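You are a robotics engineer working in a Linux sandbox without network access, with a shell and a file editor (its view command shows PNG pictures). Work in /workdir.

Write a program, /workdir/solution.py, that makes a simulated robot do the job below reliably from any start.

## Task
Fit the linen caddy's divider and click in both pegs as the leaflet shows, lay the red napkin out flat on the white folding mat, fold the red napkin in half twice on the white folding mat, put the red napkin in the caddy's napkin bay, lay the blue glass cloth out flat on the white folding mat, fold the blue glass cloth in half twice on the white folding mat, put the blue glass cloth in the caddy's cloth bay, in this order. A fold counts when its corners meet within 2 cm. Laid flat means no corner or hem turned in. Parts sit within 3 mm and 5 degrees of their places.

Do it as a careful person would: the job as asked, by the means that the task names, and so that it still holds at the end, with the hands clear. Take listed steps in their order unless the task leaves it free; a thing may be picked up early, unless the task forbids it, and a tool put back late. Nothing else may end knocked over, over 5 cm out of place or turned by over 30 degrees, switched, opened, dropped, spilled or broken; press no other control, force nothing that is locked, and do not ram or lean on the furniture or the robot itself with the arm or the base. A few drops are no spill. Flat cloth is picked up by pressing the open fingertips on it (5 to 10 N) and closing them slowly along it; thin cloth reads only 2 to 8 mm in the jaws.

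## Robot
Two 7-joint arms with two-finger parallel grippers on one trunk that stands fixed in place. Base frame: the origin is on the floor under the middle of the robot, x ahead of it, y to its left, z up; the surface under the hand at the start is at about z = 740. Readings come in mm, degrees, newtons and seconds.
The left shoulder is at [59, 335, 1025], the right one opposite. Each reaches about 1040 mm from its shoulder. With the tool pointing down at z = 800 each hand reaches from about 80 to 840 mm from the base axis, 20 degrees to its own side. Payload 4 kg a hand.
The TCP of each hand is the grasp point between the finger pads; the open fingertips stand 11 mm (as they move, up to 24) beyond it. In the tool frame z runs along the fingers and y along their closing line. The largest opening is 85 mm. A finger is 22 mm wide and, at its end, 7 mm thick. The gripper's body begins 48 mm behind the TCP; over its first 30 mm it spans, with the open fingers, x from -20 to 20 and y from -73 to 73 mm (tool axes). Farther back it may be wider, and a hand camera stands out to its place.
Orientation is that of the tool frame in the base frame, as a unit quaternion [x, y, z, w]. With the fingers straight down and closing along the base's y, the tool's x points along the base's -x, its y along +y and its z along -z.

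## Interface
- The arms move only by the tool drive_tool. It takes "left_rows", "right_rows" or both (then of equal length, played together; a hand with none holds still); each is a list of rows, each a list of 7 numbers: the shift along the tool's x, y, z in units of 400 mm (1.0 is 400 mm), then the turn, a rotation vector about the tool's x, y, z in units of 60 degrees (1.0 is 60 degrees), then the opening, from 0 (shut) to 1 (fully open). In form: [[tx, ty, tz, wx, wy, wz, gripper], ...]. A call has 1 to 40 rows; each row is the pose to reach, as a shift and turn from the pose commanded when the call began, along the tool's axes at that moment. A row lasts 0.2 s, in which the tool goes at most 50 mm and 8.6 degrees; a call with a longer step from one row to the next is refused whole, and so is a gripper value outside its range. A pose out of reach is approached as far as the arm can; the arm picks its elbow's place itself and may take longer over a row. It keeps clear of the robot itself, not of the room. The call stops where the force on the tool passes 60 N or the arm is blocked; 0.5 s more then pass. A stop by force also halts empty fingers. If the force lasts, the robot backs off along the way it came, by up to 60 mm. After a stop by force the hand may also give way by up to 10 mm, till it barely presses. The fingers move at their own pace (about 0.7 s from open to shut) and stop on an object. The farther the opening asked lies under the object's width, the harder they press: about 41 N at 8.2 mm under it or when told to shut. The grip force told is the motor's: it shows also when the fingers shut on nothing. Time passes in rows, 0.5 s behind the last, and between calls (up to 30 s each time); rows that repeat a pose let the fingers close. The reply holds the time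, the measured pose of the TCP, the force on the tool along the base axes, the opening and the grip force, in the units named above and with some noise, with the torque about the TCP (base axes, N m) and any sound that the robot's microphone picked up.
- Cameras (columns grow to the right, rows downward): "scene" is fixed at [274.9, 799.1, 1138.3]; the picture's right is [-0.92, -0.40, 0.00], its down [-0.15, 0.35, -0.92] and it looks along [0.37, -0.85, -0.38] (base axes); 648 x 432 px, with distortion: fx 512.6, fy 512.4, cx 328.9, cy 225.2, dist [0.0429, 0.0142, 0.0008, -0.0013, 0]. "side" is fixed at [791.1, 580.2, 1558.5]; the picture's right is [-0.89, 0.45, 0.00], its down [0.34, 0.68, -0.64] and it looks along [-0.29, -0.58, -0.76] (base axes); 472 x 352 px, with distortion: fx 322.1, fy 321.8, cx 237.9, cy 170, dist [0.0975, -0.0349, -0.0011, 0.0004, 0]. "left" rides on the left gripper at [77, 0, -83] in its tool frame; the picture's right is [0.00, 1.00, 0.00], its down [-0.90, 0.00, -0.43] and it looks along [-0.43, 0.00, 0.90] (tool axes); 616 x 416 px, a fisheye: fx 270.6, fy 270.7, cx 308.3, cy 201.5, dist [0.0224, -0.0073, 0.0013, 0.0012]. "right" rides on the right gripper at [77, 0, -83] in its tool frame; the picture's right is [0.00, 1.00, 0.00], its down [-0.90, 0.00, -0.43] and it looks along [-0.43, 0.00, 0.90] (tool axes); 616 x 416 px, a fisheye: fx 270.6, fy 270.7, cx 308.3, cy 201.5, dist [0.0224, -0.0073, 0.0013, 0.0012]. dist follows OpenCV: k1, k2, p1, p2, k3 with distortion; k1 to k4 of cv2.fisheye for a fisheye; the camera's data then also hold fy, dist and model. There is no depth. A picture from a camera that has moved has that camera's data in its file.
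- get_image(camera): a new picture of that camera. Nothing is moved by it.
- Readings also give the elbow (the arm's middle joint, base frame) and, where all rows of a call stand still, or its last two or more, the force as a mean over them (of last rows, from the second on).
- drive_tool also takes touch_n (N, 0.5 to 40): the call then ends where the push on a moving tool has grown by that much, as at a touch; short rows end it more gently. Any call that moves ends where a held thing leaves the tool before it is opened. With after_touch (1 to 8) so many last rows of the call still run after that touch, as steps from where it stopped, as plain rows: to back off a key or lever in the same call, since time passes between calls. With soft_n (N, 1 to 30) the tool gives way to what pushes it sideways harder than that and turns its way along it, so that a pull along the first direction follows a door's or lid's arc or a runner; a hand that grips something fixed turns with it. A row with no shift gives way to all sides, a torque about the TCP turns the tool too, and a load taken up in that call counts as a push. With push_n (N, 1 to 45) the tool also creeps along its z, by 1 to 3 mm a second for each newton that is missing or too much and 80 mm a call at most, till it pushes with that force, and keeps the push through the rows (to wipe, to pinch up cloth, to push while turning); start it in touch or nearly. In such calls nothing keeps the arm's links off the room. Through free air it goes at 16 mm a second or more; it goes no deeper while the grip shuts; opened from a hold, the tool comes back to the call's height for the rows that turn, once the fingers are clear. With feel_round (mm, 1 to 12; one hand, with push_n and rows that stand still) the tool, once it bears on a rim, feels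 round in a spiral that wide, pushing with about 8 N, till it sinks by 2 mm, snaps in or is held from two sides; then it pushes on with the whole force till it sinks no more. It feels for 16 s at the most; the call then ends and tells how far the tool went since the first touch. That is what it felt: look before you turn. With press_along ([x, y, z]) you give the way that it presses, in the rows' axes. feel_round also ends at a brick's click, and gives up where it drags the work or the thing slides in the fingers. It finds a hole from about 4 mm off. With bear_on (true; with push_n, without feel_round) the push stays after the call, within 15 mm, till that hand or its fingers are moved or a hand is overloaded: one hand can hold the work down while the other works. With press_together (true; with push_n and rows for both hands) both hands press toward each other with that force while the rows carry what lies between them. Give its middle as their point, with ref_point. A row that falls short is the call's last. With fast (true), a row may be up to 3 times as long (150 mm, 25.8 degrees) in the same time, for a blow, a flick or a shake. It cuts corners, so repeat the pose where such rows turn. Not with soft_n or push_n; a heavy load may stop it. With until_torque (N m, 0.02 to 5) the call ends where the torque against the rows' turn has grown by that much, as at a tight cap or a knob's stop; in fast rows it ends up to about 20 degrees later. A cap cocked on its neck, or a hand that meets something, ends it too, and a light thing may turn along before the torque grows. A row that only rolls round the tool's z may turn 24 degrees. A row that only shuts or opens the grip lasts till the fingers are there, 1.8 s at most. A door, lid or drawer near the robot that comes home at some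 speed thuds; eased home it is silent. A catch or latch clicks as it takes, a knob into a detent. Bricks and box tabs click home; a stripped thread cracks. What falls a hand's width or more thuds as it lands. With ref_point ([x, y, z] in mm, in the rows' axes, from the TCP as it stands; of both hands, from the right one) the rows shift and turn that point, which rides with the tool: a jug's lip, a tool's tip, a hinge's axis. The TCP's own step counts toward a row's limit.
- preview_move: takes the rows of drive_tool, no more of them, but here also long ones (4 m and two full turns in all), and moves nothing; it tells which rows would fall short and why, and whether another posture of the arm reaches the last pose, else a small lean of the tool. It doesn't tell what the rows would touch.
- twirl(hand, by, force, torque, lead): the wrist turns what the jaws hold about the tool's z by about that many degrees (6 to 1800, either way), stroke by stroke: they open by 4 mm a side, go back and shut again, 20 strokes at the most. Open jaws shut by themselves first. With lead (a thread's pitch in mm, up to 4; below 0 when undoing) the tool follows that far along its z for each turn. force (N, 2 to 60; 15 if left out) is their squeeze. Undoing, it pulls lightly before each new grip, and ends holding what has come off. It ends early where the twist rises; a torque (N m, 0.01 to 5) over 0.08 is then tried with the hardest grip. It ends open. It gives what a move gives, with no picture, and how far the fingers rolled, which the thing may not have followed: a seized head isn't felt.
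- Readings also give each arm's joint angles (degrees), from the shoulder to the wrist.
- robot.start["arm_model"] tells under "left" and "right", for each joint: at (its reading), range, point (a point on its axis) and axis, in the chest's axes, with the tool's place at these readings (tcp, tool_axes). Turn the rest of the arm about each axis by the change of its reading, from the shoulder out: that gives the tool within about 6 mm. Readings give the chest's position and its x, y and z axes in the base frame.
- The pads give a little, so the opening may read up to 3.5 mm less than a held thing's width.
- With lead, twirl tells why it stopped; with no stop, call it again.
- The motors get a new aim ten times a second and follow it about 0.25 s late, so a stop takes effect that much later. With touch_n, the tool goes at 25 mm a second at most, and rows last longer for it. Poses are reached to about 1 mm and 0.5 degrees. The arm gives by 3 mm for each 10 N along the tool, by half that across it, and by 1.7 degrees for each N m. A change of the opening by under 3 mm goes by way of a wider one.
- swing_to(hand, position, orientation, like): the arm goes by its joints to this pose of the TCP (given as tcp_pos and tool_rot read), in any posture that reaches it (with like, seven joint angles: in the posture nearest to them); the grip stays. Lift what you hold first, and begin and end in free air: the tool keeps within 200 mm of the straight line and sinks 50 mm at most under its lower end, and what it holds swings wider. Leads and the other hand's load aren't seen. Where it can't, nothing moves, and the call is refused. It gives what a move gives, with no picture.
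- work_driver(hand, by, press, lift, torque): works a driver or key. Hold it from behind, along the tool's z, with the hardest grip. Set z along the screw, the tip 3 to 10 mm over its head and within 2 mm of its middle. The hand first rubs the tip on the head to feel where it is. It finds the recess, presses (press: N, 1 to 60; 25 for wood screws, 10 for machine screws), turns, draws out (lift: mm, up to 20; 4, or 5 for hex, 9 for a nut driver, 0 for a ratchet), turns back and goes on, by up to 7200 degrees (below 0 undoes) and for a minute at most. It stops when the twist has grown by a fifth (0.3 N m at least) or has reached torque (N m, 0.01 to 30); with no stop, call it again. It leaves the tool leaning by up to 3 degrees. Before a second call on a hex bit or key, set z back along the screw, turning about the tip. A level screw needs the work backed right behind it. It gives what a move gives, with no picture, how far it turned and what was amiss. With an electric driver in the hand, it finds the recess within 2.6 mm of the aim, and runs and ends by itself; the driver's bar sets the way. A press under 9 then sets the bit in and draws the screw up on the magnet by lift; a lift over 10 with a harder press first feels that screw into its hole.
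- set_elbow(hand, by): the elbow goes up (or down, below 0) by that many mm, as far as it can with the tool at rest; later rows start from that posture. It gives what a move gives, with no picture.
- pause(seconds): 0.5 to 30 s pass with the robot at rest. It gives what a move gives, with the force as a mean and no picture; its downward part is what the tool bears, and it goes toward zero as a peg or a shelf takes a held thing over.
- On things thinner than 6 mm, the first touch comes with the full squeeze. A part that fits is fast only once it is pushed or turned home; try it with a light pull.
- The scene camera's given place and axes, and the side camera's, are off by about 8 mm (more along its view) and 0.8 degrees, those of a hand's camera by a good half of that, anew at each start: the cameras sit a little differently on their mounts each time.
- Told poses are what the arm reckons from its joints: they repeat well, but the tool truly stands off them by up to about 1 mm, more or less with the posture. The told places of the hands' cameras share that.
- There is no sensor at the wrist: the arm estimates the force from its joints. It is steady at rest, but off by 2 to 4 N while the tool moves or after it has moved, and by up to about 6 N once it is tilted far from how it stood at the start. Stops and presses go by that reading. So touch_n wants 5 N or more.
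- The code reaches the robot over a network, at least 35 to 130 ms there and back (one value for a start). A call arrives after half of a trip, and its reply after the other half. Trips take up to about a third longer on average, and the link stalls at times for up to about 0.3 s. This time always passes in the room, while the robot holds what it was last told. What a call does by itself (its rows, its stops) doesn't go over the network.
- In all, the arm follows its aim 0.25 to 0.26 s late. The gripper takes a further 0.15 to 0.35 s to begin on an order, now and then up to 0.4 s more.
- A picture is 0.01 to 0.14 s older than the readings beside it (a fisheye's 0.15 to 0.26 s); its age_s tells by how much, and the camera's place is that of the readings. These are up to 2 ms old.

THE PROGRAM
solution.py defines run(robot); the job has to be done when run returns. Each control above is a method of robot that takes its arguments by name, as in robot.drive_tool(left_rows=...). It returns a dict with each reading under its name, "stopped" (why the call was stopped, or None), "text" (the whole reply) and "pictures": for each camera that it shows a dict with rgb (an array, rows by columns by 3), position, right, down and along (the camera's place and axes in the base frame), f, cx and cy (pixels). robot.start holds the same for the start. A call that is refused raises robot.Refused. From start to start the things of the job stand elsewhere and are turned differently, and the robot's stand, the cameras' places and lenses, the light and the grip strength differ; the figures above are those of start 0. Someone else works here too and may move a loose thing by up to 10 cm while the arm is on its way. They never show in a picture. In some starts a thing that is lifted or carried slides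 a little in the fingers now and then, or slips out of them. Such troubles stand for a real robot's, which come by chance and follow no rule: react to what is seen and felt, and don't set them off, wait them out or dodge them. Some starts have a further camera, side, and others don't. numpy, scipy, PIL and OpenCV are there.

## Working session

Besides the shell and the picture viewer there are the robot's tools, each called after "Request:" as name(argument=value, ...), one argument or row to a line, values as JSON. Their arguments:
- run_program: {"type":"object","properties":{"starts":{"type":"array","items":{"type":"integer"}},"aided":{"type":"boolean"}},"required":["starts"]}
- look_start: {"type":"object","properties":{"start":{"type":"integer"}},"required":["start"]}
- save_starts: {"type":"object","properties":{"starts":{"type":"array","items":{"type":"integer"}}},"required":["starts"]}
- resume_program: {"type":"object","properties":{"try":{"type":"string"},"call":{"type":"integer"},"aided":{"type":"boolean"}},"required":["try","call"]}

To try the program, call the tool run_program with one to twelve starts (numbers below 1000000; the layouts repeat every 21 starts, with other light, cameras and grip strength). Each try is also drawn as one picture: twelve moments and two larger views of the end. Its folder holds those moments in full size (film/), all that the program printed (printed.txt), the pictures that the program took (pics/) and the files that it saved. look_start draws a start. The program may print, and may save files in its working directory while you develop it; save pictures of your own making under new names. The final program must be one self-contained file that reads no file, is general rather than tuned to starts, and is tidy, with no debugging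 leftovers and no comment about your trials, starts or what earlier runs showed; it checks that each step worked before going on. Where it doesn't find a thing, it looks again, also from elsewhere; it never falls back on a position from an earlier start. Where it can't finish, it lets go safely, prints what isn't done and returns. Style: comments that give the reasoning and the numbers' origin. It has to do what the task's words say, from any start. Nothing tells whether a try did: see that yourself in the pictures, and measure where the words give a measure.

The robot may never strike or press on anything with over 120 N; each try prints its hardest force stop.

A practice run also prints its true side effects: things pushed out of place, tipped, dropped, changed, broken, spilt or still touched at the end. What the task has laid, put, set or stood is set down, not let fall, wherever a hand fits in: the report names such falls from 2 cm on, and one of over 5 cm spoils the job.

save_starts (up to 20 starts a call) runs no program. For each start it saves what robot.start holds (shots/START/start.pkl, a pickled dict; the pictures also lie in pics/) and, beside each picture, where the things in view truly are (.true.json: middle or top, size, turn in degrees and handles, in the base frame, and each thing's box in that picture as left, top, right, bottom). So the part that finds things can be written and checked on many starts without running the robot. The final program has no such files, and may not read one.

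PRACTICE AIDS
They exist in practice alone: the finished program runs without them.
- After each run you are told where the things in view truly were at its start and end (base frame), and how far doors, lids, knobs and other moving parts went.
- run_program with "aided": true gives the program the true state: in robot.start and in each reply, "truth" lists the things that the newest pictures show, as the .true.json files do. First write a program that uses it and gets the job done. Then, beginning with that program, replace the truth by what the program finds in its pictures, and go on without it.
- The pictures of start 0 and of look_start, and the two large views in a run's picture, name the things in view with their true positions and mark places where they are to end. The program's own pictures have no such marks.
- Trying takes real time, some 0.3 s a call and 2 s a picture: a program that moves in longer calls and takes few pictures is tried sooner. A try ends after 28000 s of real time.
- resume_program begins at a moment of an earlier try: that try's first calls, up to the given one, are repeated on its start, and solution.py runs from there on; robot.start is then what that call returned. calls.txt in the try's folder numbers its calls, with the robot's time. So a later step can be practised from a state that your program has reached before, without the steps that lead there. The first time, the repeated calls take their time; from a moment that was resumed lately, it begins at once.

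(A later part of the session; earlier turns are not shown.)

```bash
cd /workdir; cat src/80_cloth.py src/78_touch.py; cat dev/e76.py
```

```text
# ---------------------------------------------------------------- laying flat

def lifting_course(bench, grips, hand):
    """From two pinches straight up, then round and over until the cloth hangs across the mat."""
    tips = {h: anchor(grip) - 4 * grip.inward for h, grip in grips.items()}
    line, middle, grip = tips['left'] - tips['right'], (tips['left'] + tips['right']) / 2, grips[hand]
    swing, square = wrap(bearing(bench.mat_axes[:, 1]) - bearing(line)), unit(np.cross(line, UP))
    # The closing line turns the short way until it is square to the line between the hands.
    ahead, first = 1 if square @ grip.inward > 0 else -1, pinch_station(bench, grip)
    # The hands come up 30 mm closer than they gripped, so that the cloth between them starts slack.
    line = line - 30 * unit(line) * (length(line) > 160)
    return [first._replace(way=ahead * first.way, pitch=ahead * first.pitch),
            Station([at(tips[hand], MAT_TOP + 90)], ahead * grip.inward, 0, 0.19)] + [
        Station([at(middle + moved * (bench.mat - middle) + SIDE[hand] * turn(UP, swung * swing) @ line / 2, MAT_TOP + rise)],
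                turn(UP, swung * swing) @ square, 0, 0.1, 0, 28 * SIDE[hand])
        for moved, swung, rise in ((0.3, 0, 200), (0.7, 0.2, 290), (1, 0.6, 320), (1, 1, 320))]


def laying_course(bench, hand, span, hang, ahead, aside, beyond, splay=45):
    """Lay the hanging cloth down away from the robot, dragging it, until the hands are `ahead` of the mat's middle.

    With `beyond` its hem is first let down past the table's edge, 197 mm before the mat's middle.
    Drawn up over that edge and over the mat's, the trailing tips can't get under the cloth."""
    x, side = bench.mat_axes[:, 0], SIDE[hand]
    if beyond:
        path = (-185, hang + 32), (-222, hang + 15), (-222, hang - 50), (-150, hang - 70), (ahead - 160, 140), (ahead - 85, 60)
    else:
        path = (ahead - hang - 40, hang + 30), (ahead - hang - 22, hang - 5), (ahead - hang + 45, hang - 50), (ahead - 110, 100)
    y = aside + side * span / 2
    # A corner is let go along its diagonal and well pitched, else its tip keeps standing up.
    return [Station([bench.on_mat(along, y, MAT_TOP + rise)], x, 12, 0.1, 0, 28 * side) for along, rise in path] + [
        Station([bench.on_mat(ahead - 45, y, MAT_TOP + 30)], turn(UP, 0.67 * splay * side) @ x, 20, 0.2),
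        release_station(bench.on_mat(ahead, y, MAT_TOP + 4), turn(UP, splay * side) @ x, 20, wipe=10)]


def turns_over(grips):
    """Whether the side that is now on top will lie underneath."""
    line = grips['left'].edge - grips['right'].edge
    return sum(np.cross(grip.inward, line)[2] for grip in grips.values()) > 0


def pair_plans(bench, grips):
    """The ways to share two grips between the hands, as (cost, grips, poses)."""
    for one, other in (grips, grips[::-1]):
        line, taken = one.edge - other.edge, {'left': one, 'right': other}
        # The arms don't cross: the left hand is the left one, or at the cloth's left side the far one.
        if unit(line) @ bench.mat_axes[:, 1] > (-0.4 if unit(line) @ bench.mat_axes[:, 0] > 0 else 0.35):
            cost, poses = plan(bench, {h: lifting_course(bench, taken, h) + laying_course(
                bench, h, min(length(line) + 10, 285), 280, 135, 0, False) for h in HANDS})
            yield cost, taken, poses


def stretch(bench, longest):
    """Move the hands apart until the cloth between them is taut, and return their span.

    Past the `longest` span they hold no hem, and they go back to one that is easy to lay down."""
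    bot, across, zero = bench.bot, bench.mat_axes[:, 1], None
    while True:
        span = length(bot.tips('left') - bot.tips('right')) + 10
        bot.go({h: [(bot.place(h) + SIDE[h] * 5 * across, None, None)] for h in HANDS})
        pull = (bot.force('right') - bot.force('left')) @ across / 2
        # The force reading shifts by a few newtons whenever the arms start to move, so the first step sets its zero.
        zero = pull if zero is None else zero
        print(' %.0f:%.1f(%.1f %.1f)' % (span, pull - zero, bot.opening('left'), bot.opening('right')), end='')  #DEV
        if span > longest or not all(bot.holding(h) for h in HANDS):
            print(in_jaws(bench, HANDS)); snap(bench, 'stretch', ('scene',))  #DEV
            bot.go({h: [(bot.place(h) - SIDE[h] * max(span / 2 - 95, 0) * across, None, None)] for h in HANDS})
            if span > longest:
                return 190
            raise Setback('the cloth slid from the fingers')
        if pull - zero > 3:
            return span - 1.2 * (pull - zero) - 2


def spread(bench, grips, poses, size, odds):
    """Lift the cloth by two pinches, pull it taut between them and lay it out on the mat."""
    bot, x = bench.bot, bench.mat_axes[:, 0]
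    pinch(bench, grips, poses)
    # A clean tip reads 2.4 mm at the most and takes 6 mm from the span; a kinked one takes more.
    held = sum(np.interp(bot.opening(h), (2.2, 3), (6, 16)) for h in HANDS)
    odds = {h: odds[h] if bot.opening(h) < 4.5 else min(odds[h], 0.5) for h in HANDS}
    bot.go({h: poses[h][1:6] for h in HANDS}, step=45, rest=1)
    bot.raise_elbows(HANDS)
    span = stretch(bench, size.max() + 50)
    cloth_probe(bench, 'hanging span %.0f' % span)  #DEV
    misses = np.abs(span + held - size)
    # The cloth is laid toward the mat's right edge, which leaves the fingers room beside the caddy.
    if misses.min() < 28:
        hang = size[1 - misses.argmin()] - held / 2
        ahead, aside = (hang - held / 2) / 2, (span + held) / 2 - 160
    else:
        # The hem below the likelier corner comes to lie near the mat's middle.
        hang, ahead, aside = size.max(), 130, min((odds['right'] - odds['left']) * span / 3, 115 - span / 2)
    for beyond, splay in itertools.product((True, False)[int(misses.min() >= 28):], (45, 0)):
        courses = {h: laying_course(bench, h, span, hang, ahead, aside, beyond, splay) for h in HANDS}
        cost, poses = plan(bench, courses, {h: (facing_of(bot.axes(h), x),) for h in HANDS}, {h: 0 for h in HANDS})
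        print('  lay: held %.0f' % held, misses, 'beyond', beyond, 'cost %.0f' % cost, 'flip', turns_over(grips))  #DEV
        if cost < 300 and bot.reaches(poses):
            break
    else:
        raise Setback('the arms would not reach')
    bot.go({h: poses[h][:1 + beyond] for h in HANDS}, step=35, rest=3)
    bot.go({h: poses[h][1 + beyond:] for h in HANDS}, step=30)
    heads = [(bot.tips(h), 0.95 if misses.min() < 12 else odds[h]) for h in HANDS]
    cloth_probe(bench, 'down ' + in_jaws(bench, HANDS))  #DEV
    release(bench, {h: course[-1].way for h, course in courses.items()}, wipe=10)
    return heads, x


def corner_odds(outline, trail):
    """The outline's vertices with the chance that each is a corner of the cloth.

    A crease meets a hem at 90 degrees or more, so a sharper vertex is a corner unless a pinch made
    it. What trails last behind the hands hung lowest, and that is always a corner."""
    vertices, odds = outline.vertices(), []
    for vertex in vertices:
        chance = np.interp(vertex.angle, (95, 115, 150), (0.8, 0.3, 0.05))
        if trail is not None:
            heads, way = trail
            if vertex.point @ way < (outline.rim @ way).min() + 12:
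                chance = max(chance, np.interp(vertex.angle, (110, 150), (0.95, 0.5)))
            for head, was in heads:
                if length((vertex.point - head)[:2]) < 45:
                    chance = was * np.interp(vertex.angle, (115, 150), (1, 0.5))
        odds.append(chance)
    return vertices, odds


def promising_pairs(outline, size, trail):
    """Pairs of vertices for the two hands, as (promise, vertices, their odds of being corners)."""
    pairs = []
    for (a, p), (b, q) in itertools.combinations(zip(*corner_odds(outline, trail)), 2):
        apart = length(a.point - b.point)
        if apart < 105:
            continue
        match = np.interp(min(np.abs(apart + 4 - size)), (14, 35), (1, 0))
        straight = min(outline.waviness(a.index, b.index), outline.waviness(b.index, a.index)) < 16
        # Two neighbouring corners end the search. A corner and a point of its hem bring a neighbour to light.
        neighbours = 0 if apart > size.max() + 20 else 0.35 + 0.4 * match + 0.25 * match * straight
        ending = max(p * q, 0.5 * match * max(p, q)) * neighbours
        opening = max(p, q) * (0.2 + 0.2 * straight + 0.1 * min(apart / 200, 1)) * (apart < size.max() + 20)
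        # Taking the same two points again would change little.
        again = trail is not None and all(any(length((v.point - head)[:2]) < 50 for head, _ in trail[0]) for v in (a, b))
        pairs.append(((ending + (1 - ending) * opening) * (0.25 if again else 1), (a, b), (p, q)))
    return pairs


def vertex_grip(bench, vertex, chance, veer):
    """A fold springs out of the narrow pinch that suits a corner."""
    width = np.interp(chance, (0.5, 0.8, 0.9), (52, 42, P['tipW']))
    return edge_grip(bench, vertex.point, turn(UP, veer) @ vertex.inward, width, 9, width * np.radians(3))


def drag_by_an_edge(bench, outline, trail, missed):
    """Drag the cloth over the mat by its likeliest corner."""
    options = []
    for vertex, chance in zip(*corner_odds(outline, trail)):
        for hand, veer in itertools.product(HANDS, (0, -30, 30)):
            grip = vertex_grip(bench, vertex, chance, veer)
            cost, poses = plan(bench, {hand: [pinch_station(bench, grip)]})
            cost += 0.1 * abs(veer) + 25 * (hand == 'left') + 40 * (1 - chance)
            options.append((cost + 30 * sum(length(vertex.point - point) < 25 for point in missed), {hand: grip}, poses, chance))
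    _, grips, poses, chance = first_in_reach(bench, options)
    mark(bench, 'drag', list(grips.values()), [chance])  #DEV
    missed += [grip.edge for grip in grips.values()]
    pinch(bench, grips, poses)
    head, way = drag(bench, *grips)
    return [(head, chance)], way


def sides(outline, corners):
    """Like promising_pairs(), for a cloth that lies nearly flat."""
    vertices = []
    for corner in corners:
        inward = unit(corners.mean(0) - corner)
        near = outline.rim[length(np.cross(outline.rim - corner, inward)) < 11]
        vertices.append(Vertex(0, corner + ((near - corner) @ inward).min() * inward, inward, 90))
    return [(0.9, (vertices[k - 1], vertices[k]), (0.95, 0.95)) for k in range(4)]


def spread_once(bench, outline, size, pairs, trail, missed):
    """The most promising move that the arms can make. Returns where the hands let go, and their way.

    `missed` lists the points that were gripped since the cloth last changed its shape."""
    best = -np.inf, None
    pairs = [(promise * 0.6 ** sum(length(v.point - point) < 25 for v in pair for point in missed), pair, odds)
             for promise, pair, odds in pairs if length((outline.middle - bench.mat)[:2]) < 200]
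    for promise, pair, odds in sorted(pairs, key=lambda pair: -pair[0])[:6]:
        for veers in [(0, 0)] + list(itertools.product((25, -25), repeat=2)):
            if promise - 0.1 * any(veers) <= max(best[0], 0.12):
                break
            grips = [vertex_grip(bench, *choice) for choice in zip(pair, odds, veers)]
            for cost, taken, poses in pair_plans(bench, grips):
                # A pinch turns a tip under. Only if the cloth is turned over does it come to the top, to be smoothed out.
                merit = promise * (1 if turns_over(taken) else 1 - 0.4 * promise ** 2) - 0.1 * any(veers) - max(cost - 45, 0) / 200
                if cost < 130 and merit > best[0]:
                    best = merit, (taken, poses, size, dict(zip(HANDS, odds if taken['left'] is grips[0] else odds[::-1])))
                    best_cost = cost  #DEV
    if best[1] is None:
        return drag_by_an_edge(bench, outline, trail, missed)
    mark(bench, 'pair %.2f cost %.0f' % (best[0], best_cost), list(best[1][0].values()), list(best[1][3].values()))  #DEV
    missed += [grip.edge for grip in best[1][0].values()]
    # How the cloth is laid down is settled once it hangs.
    if not hover(bench, best[1][0], {h: poses[:6] for h, poses in best[1][1].items()}):
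        raise Setback('the arms would not reach')
    return spread(bench, *best[1])


def flatness(outline, size):
    """None unless the cloth lies open; else its corners, how far short of each it ends, and whether its hems lie well."""
    if outline.area < 0.85 * size.prod():
        return None
    corners, gaps = outline.corners()
    ends = [outline.nearest(corner) for corner in corners]
    waves = max(outline.waviness(ends[k - 1], ends[k]) for k in range(4))
    sides = length(corners - np.roll(corners, 1, 0))
    short = min((np.tile(wanted, 2) - sides for wanted in (size, size[::-1])), key=lambda short: np.abs(short).sum()).max()
    print('  flat? gaps', gaps, 'waves %.0f short %.0f area %.2f' % (waves, short, outline.area / size.prod()))  #DEV
    if gaps.max() > 45 or waves > 35 or short > 45:
        return None
    # A hem that is turned in takes 20 mm or more from the outline, and a blunt corner some of that too.
    return corners, gaps, max(waves - 4, short) < 16 + max(gaps.max() - 10, 0) and outline.area > 0.955 * size.prod()


def square_up(bench, colour, corners):
    """The two nudges that do most to draw a flat cloth into a rectangle on the mat; none if it is one."""
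    local = ((corners - bench.mat) @ bench.mat_axes)[:, :2]
    quarters = np.sign(local - local.mean(0))
    half = min((TAUT_SIDES[colour][::order] / 2 for order in (1, -1)), key=lambda half: np.abs(local - local.mean(0) - quarters * half).sum())
    # Around the cloth, 17 mm of mat are wanted for the outer finger of a pinch.
    play = np.maximum(MAT_HALF - half - 17, 0) + 2
    shifts = np.c_[np.clip(local.mean(0), -play, play) + quarters * half - local, np.zeros(4)] @ bench.mat_axes.T
    print('  square_up', shifts[:, :2].round().astype(int).tolist())  #DEV
    if length(shifts).max() < 9:
        return []
    # Limp cloth follows a pull, whereas a push only wrinkles it.
    outward = unit(corners - corners.mean(0))
    need = 0.5 * length(shifts) + (shifts * outward).sum(1)
    return [(at(corners[k] - 45 * outward[k], MAT_TOP), shifts[k]) for k in np.argsort(-need)[:2]]


def lay_flat(bench, colour, around):
    """Returns the flat cloth's outline."""
    size, trail, missed, smoothed, squared, last = CLOTH_SIDES[colour], None, [], 0, 0, None
    for _ in range(ROUNDS):
        outline = see_cloth(bench, colour, around)
        if last is not None and np.percentile(length(outline.rim[::5, None] - last.rim).min(1), 90) > 22:
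            missed = []
        around, last = outline.middle, outline
        corners, gaps, even = flatness(outline, size) or (None, None, False)
        defects(bench, corners, gaps)  #DEV
        if bench.bot.state['time_s'] > P['until'] + (corners is not None) * 80: break  #DEV
        try:
            if corners is not None:
                # A tip that is turned in falls 12 mm or more short of its corner, one that stands up about 9.
                blunt = gaps > (-1, 7, 11)[min(smoothed, 2)]
                pulls = square_up(bench, colour, corners)
                # Beside the caddy, a finger needs room to get round the corner.
                local = ((corners - bench.mat) @ bench.mat_axes)[:, :2]
                on_mat = np.all(np.abs(local) < MAT_HALF + 3) and local[:, 1].max() < MAT_HALF[1] - 8
                if blunt.any() and smoothed < 3 and (on_mat or squared >= 3):
                    outward = unit(corners - corners.mean(0))
                    smooth(bench, [(corners[k] - max(62, 2 * gaps[k] + 10) * outward[k], outward[k]) for k in np.flatnonzero(blunt)])
                    smoothed += 1
                    continue
                # A cloth that covers too little has a hem or a pleat turned in, which no nudge draws out.
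                curable = (smoothed < 3 or not blunt.any()) and outline.area > 0.93 * size.prod()
                if pulls and (squared < 3 and curable or squared < 5 and not on_mat):
                    nudge(bench, pulls, bench.mat_axes[:, 0], 8.5)
                    squared += 1
                    continue
                if even and on_mat and gaps.max() < 11:
                    return outline
            pairs = promising_pairs(outline, size, trail) if corners is None else sides(outline, corners)
            trail = spread_once(bench, outline, size, pairs, trail, missed)
            around, smoothed, squared = bench.mat, 0, 0
        except Setback as trouble:
            print('Laying out the %s cloth: %s.' % (colour, trouble))
            if any(bench.bot.tips(h)[2] > CADDY_RIM + 30 and bench.bot.asked[h] == 0 for h in HANDS):
                trail, around = None, bench.mat
            smoothed, squared = smoothed + 1, squared + 1
            put_down(bench)
    raise Setback("the %s cloth won't lie flat" % colour)


# ---------------------------------------------------------------- fingertip work

FACE = grid(np.arange(-11, 12, 2), np.arange(-7, 8, 2), TIP)  # the end of the shut fingers, in the tool frame


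def share_out(bench, regions, way):
    """Who works on each region (a list of points) with shut fingertips, and with which tool axes.

    Returns turns, each {hand: (index of the region, axes)}. Two hands work at once where they can."""
    def best(shares):
        cost, poses = min((plan(bench, {h: [Station(regions[k], closing, 0, 0.6, 2, 0, 0.02)] for h, k in shares.items()}, room=50)
                           for closing in (way, np.cross(UP, way))), key=lambda option: option[0])
        return cost, poses and {h: (k, poses[h][0][1]) for h, k in shares.items()}

    singles = [min((best({h: k}) for h in HANDS), key=lambda option: option[0]) for k in range(len(regions))]
    print('   share', [round(c) for c, _ in singles])  #DEV
    if max(cost for cost, _ in singles) > 150:
        raise Unreached('no fingertip gets there')
    options = [(sum(cost for cost, _ in singles) + 25, [turn for _, turn in singles])]
    if len(regions) == 2 and length(np.array(regions[0])[:, None] - regions[1]).min() > 170:
        for order in itertools.permutations(range(2)):
            if (regions[order[0]][0] - regions[order[1]][0])[1] > -60:
                cost, together = best(dict(zip(HANDS, order)))
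                options.append((cost, [together]))
    return min(options, key=lambda option: option[0])[1]


def touching(point, axes):
    """The TCP's place at which the shut fingertips stand on a point. Leaning, they touch with one edge."""
    face = FACE @ axes.T
    return point - at(face[face[:, 2] < face[:, 2].min() + LAYER / 2].mean(0), face[:, 2].min())


def approach(bench, poses):
    """Bring shut fingertips 28 mm over where they will touch, above any standing tip. A hand without work is parked."""
    bot = bench.bot
    above = {h: (place + 28 * UP, axes, 0) for h, (place, axes) in poses.items()}
    if all(length(bot.place(h) - above[h][0]) < 110 and np.abs(bot.axes(h) - above[h][1]).max() < 0.1 for h in above):
        bot.go({h: [(at(bot.place(h), above[h][0][2]), None, 0), above[h]] for h in above}, step=32)
    else:
        bot.travel({h: above.get(h) or bot.parked(h) for h in HANDS}, level=860, rest=1)


def lift_off(bench, hands):
    """The first millimetres go slowly: they take off the push, and with it the arm's sideways strain."""
    bot = bench.bot
    bot.drive({h: [(bot.place(h) + rise * UP, bot.axes(h), 0) for rise in (2, 4, 12, 28)] for h in hands})


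def nudge(bench, shifts, way, force):
    """Press a fingertip on the cloth at each point and slide it by its shift.

    The pads grip cloth better than the mat does, and the mat better than cloth, so only the top layer follows."""
    bot = bench.bot
    for turn in share_out(bench, [[point, point + shift] for point, shift in shifts], way):
        poses = {h: (touching(shifts[k][0], axes), axes) for h, (k, axes) in turn.items()}
        approach(bench, poses)
        count = min(2 + int(max(length(shifts[k][1]) for k, _ in turn.values()) / 4), 30)
        before = own_or_none(bench)  #DEV
        bot.drive({h: [(poses[h][0] + rise * UP + share * shifts[k][1], axes, 0)
                       for rise, share in [(16, 0)] + [(7, share) for share in np.r_[[0] * 4, np.linspace(0, 1, count), 1]]]
                   for h, (k, axes) in turn.items()}, push_n=force)
        print('   nudge end', [(h[0], 'z%.1f' % (bot.place(h) - poses[h][0])[2], bot.force(h).round().tolist()) for h in turn])  #DEV
        lift_off(bench, turn)
        moved(bench, before, [shifts[k][1] for k, _ in turn.values()])  #DEV


def stroke(bench, pin, start, end, force):
    """One hand holds all layers down at `pin`, and the other strokes away from it, which draws each layer taut."""
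    bot, way, options = bench.bot, unit(end - start), []
    # The holding hand leans away, so that the stroking one can be upright and turn over a tip that stands up.

    def station(tips, lean, veer):
        return Station(tips, turn(UP, -veer) @ way, lean * np.cos(np.radians(veer)), 0.6, 2, lean * np.sin(np.radians(veer)), 0.005)

    for (holder, mover), (back, ahead) in itertools.product(itertools.permutations(HANDS), ((-35, 0), (-20, 20))):
        for veers in itertools.product((0, 90), repeat=2) if (start - pin)[1] * SIDE[mover] > 0 else ():
            cost, poses = plan(bench, {holder: [station([pin], back, veers[0])],
                                       mover: [station([start, (start + end) / 2, end], ahead, veers[1])]}, room=20)
            options.append((cost + 0.6 * ahead + 0.05 * veers[1], holder, mover, poses))
    cost, holder, mover, poses = min(options, key=lambda option: option[0])
    print('   stroke options', [round(min(o[0], 999)) for o in options], holder)  #DEV
    if cost > 150:
        raise Unreached('no fingertip gets there')
    poses = {h: (touching(point, poses[h][0][1]), poses[h][0][1]) for h, point in ((holder, pin), (mover, start))}
    approach(bench, poses)
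    rows = [(16, 0)] + [(3, share) for share in np.r_[[0] * 5, np.linspace(0, 1, 2 + int(length(end - start) / 7)), 1]]
    bot.drive({h: [(place + rise * UP + share * (h == mover) * (end - start), axes, 0) for rise, share in rows]
               for h, (place, axes) in poses.items()}, push_n=force)
    print('   stroke end', [(h[0], 'z%.1f' % (bot.place(h) - poses[h][0])[2], bot.force(h).round().tolist(), 'tilt%.0f' % angle(bot.axes(h)[:, 2], -UP)) for h in poses], bot.state['stopped'] or '')  #DEV
    lift_off(bench, poses)


def press_crease(bench, one, other, layers):
    """Pat a crease flat with the open fingertips, 38 mm from spot to spot. The arm gives 3 mm for the 10 N of a pat."""
    bot, way = bench.bot, unit(other - one)
    count = max(int(round(length(other - one) / 130)), 1)
    step = length(other - one) / (4 * count - 1)
    opening = min(2 * step - 7, 78)
    for k in range(count):
        spots = [at(one + (4 * k + 1 + j) * step * way, bench.floor(one) + LAYER * layers) for j in range(2)]
        cost, poses = min((plan(bench, {h: [Station(spots, way, 0, 4, opening, 0, 0.05)]}) for h in HANDS), key=lambda option: option[0])
        if cost > 100:
            continue
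        (hand, ((place, axes, _),)), = poses.items()
        place = place + (TIP - finger_reach(opening)) * axes[:, 2]
        bot.travel({h: (place + 40 * UP, axes, opening) if h == hand else bot.parked(h) for h in HANDS}, level=850)
        bot.drive({hand: [(place + spot - spots[0] + rise * UP, axes, opening) for spot in spots for rise in (32, 14, 3, -4, -4, -4, 10, 32)]})
        print('   pressed', hand, round(cost), bot.state['stopped'] or '')  #DEV
_odds = corner_odds
def aided_odds(bench):
    def corner_odds(outline, trail):
        vertices, odds = _odds(outline, trail); t = cloth_truth(bench)
        if not t: return vertices, odds
        T = np.array(t['own_corners'])
        return vertices, [0.95 if length((T - v.point)[:, :2]).min() < 18 else min(o, 0.5) for v, o in zip(vertices, odds)]
    globals()['corner_odds'] = corner_odds
def crease(bench, outline, way, side, layers):
    ends = [corner_of(outline, (-way, s * side)) + 7 * way - 14 * s * side for s in (-1, 1)]
    press_crease(bench, *ends, layers)
def seen(bench, colour, around, tag):
    outline = see_cloth(bench, colour, around); report(bench, tag, outline); return outline
def attempt(f, *a):
    try: f(*a)
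    except Unreached as e: print('UNREACHED', e)
def inch(bench, outline, ways):
    way = unit(sum(ways)); P['sweep_pitch'] = -0.3
    for back in (150, 92):
        smooth(bench, [(corner_of(outline, ways) - back * way, way)], 4); stack(bench, 'INCH%d' % back)
def fold_test(bench, colour, outline, k):
    first, second = fold_ways(bench, outline)
    bases = [(corner_of(outline, ways), ways) for ways in ((first, second), (first, -second))]
    fold(bench, colour, outline, first, second, False)
    for n in range(3):
        turn_down(bench, bases[n > 0:], 2); stack(bench, 'smoothed')
        outline, apart = align(bench, colour, bases)
        if n == 0 and k % 3:
            crease(bench, outline, first, second, 2); stack(bench, 'IRONED1')
            outline, overs = overhangs(bench, colour, bases, 'ONCE')
        second = second_way(bench, outline, first)[1]
        ways = second, first
        base = corner_of(outline, ways)
        if fold(bench, colour, outline, second, first, True, 9 * n): break
    else: raise Setback('one layer')
    outline = seen(bench, colour, base - 70 * sum(ways), 'TWICE')
    if k // 2 % 2:
        crease(bench, outline, *ways, 4); stack(bench, 'IRONED2'); outline = seen(bench, colour, outline.middle, 'TWICE')
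        attempt(tauten, bench, outline, ways); stack(bench, 'STROKED'); outline = seen(bench, colour, outline.middle, 'TWICE')
        turn_down(bench, [(base, ways)], 4); stack(bench, 'smoothed')
    else:
        attempt(tauten, bench, outline, ways); stack(bench, 'STROKED'); outline = seen(bench, colour, outline.middle, 'TWICE')
        crease(bench, outline, *ways, 4); stack(bench, 'IRONED2'); outline = seen(bench, colour, outline.middle, 'TWICE')
        attempt(tauten, bench, outline, ways, 12); stack(bench, 'STROKED12')
    outline, (over,) = overhangs(bench, colour, [(base, ways)], 'TWICE')
    if np.any(over > (13, 9)):
        nudge(bench, [(at(base - 30 * sum(ways), MAT_TOP + 3), -((over - 2) * (over > (13, 9))) @ np.array(ways))], ways[0], P['drawF'])
        outline, (over,) = overhangs(bench, colour, [(base, ways)], 'TWICE')
    if np.any(over < 4):
        draw_out(bench, colour, base, ways, over < 4)
        outline, (over,) = overhangs(bench, colour, [(base, ways)], 'TWICE')
    return outline, ways
def run(robot):
    bench = setup(robot); k = START() // 21; aided_odds(bench)
    colour = 'blue' if k % 2 else 'red'; bench.colour = colour
    if colour == 'blue': P['drag_x'] = 90
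    P.update(until=300, drawF=7.5, first=(((40, 3.2), (40, 3.2)), (6, 6), (-10, 2)), second=(((50, 4.5), (40, 3)), (4, 1), (-11, -4)))
    try:
        outline = lay_flat(bench, colour, bench.on_mat(0, -350)); checkpoint(bench, 'flat'); cs(bench, 'FLAT')
        outline, ways = fold_test(bench, colour, outline, k)
        ways = stow(bench, colour, outline, ways); _L['second'], _L['first'] = ways; stack(bench, 'free')
        outline = seen(bench, colour, bench.caddy.bay(colour), 'STOWED')
        inch(bench, outline, ways)
        outline = seen(bench, colour, bench.caddy.bay(colour), 'STOWED')
    except Setback as e: print('SETBACK', e)
    except Exception: print(traceback.format_exc())
```

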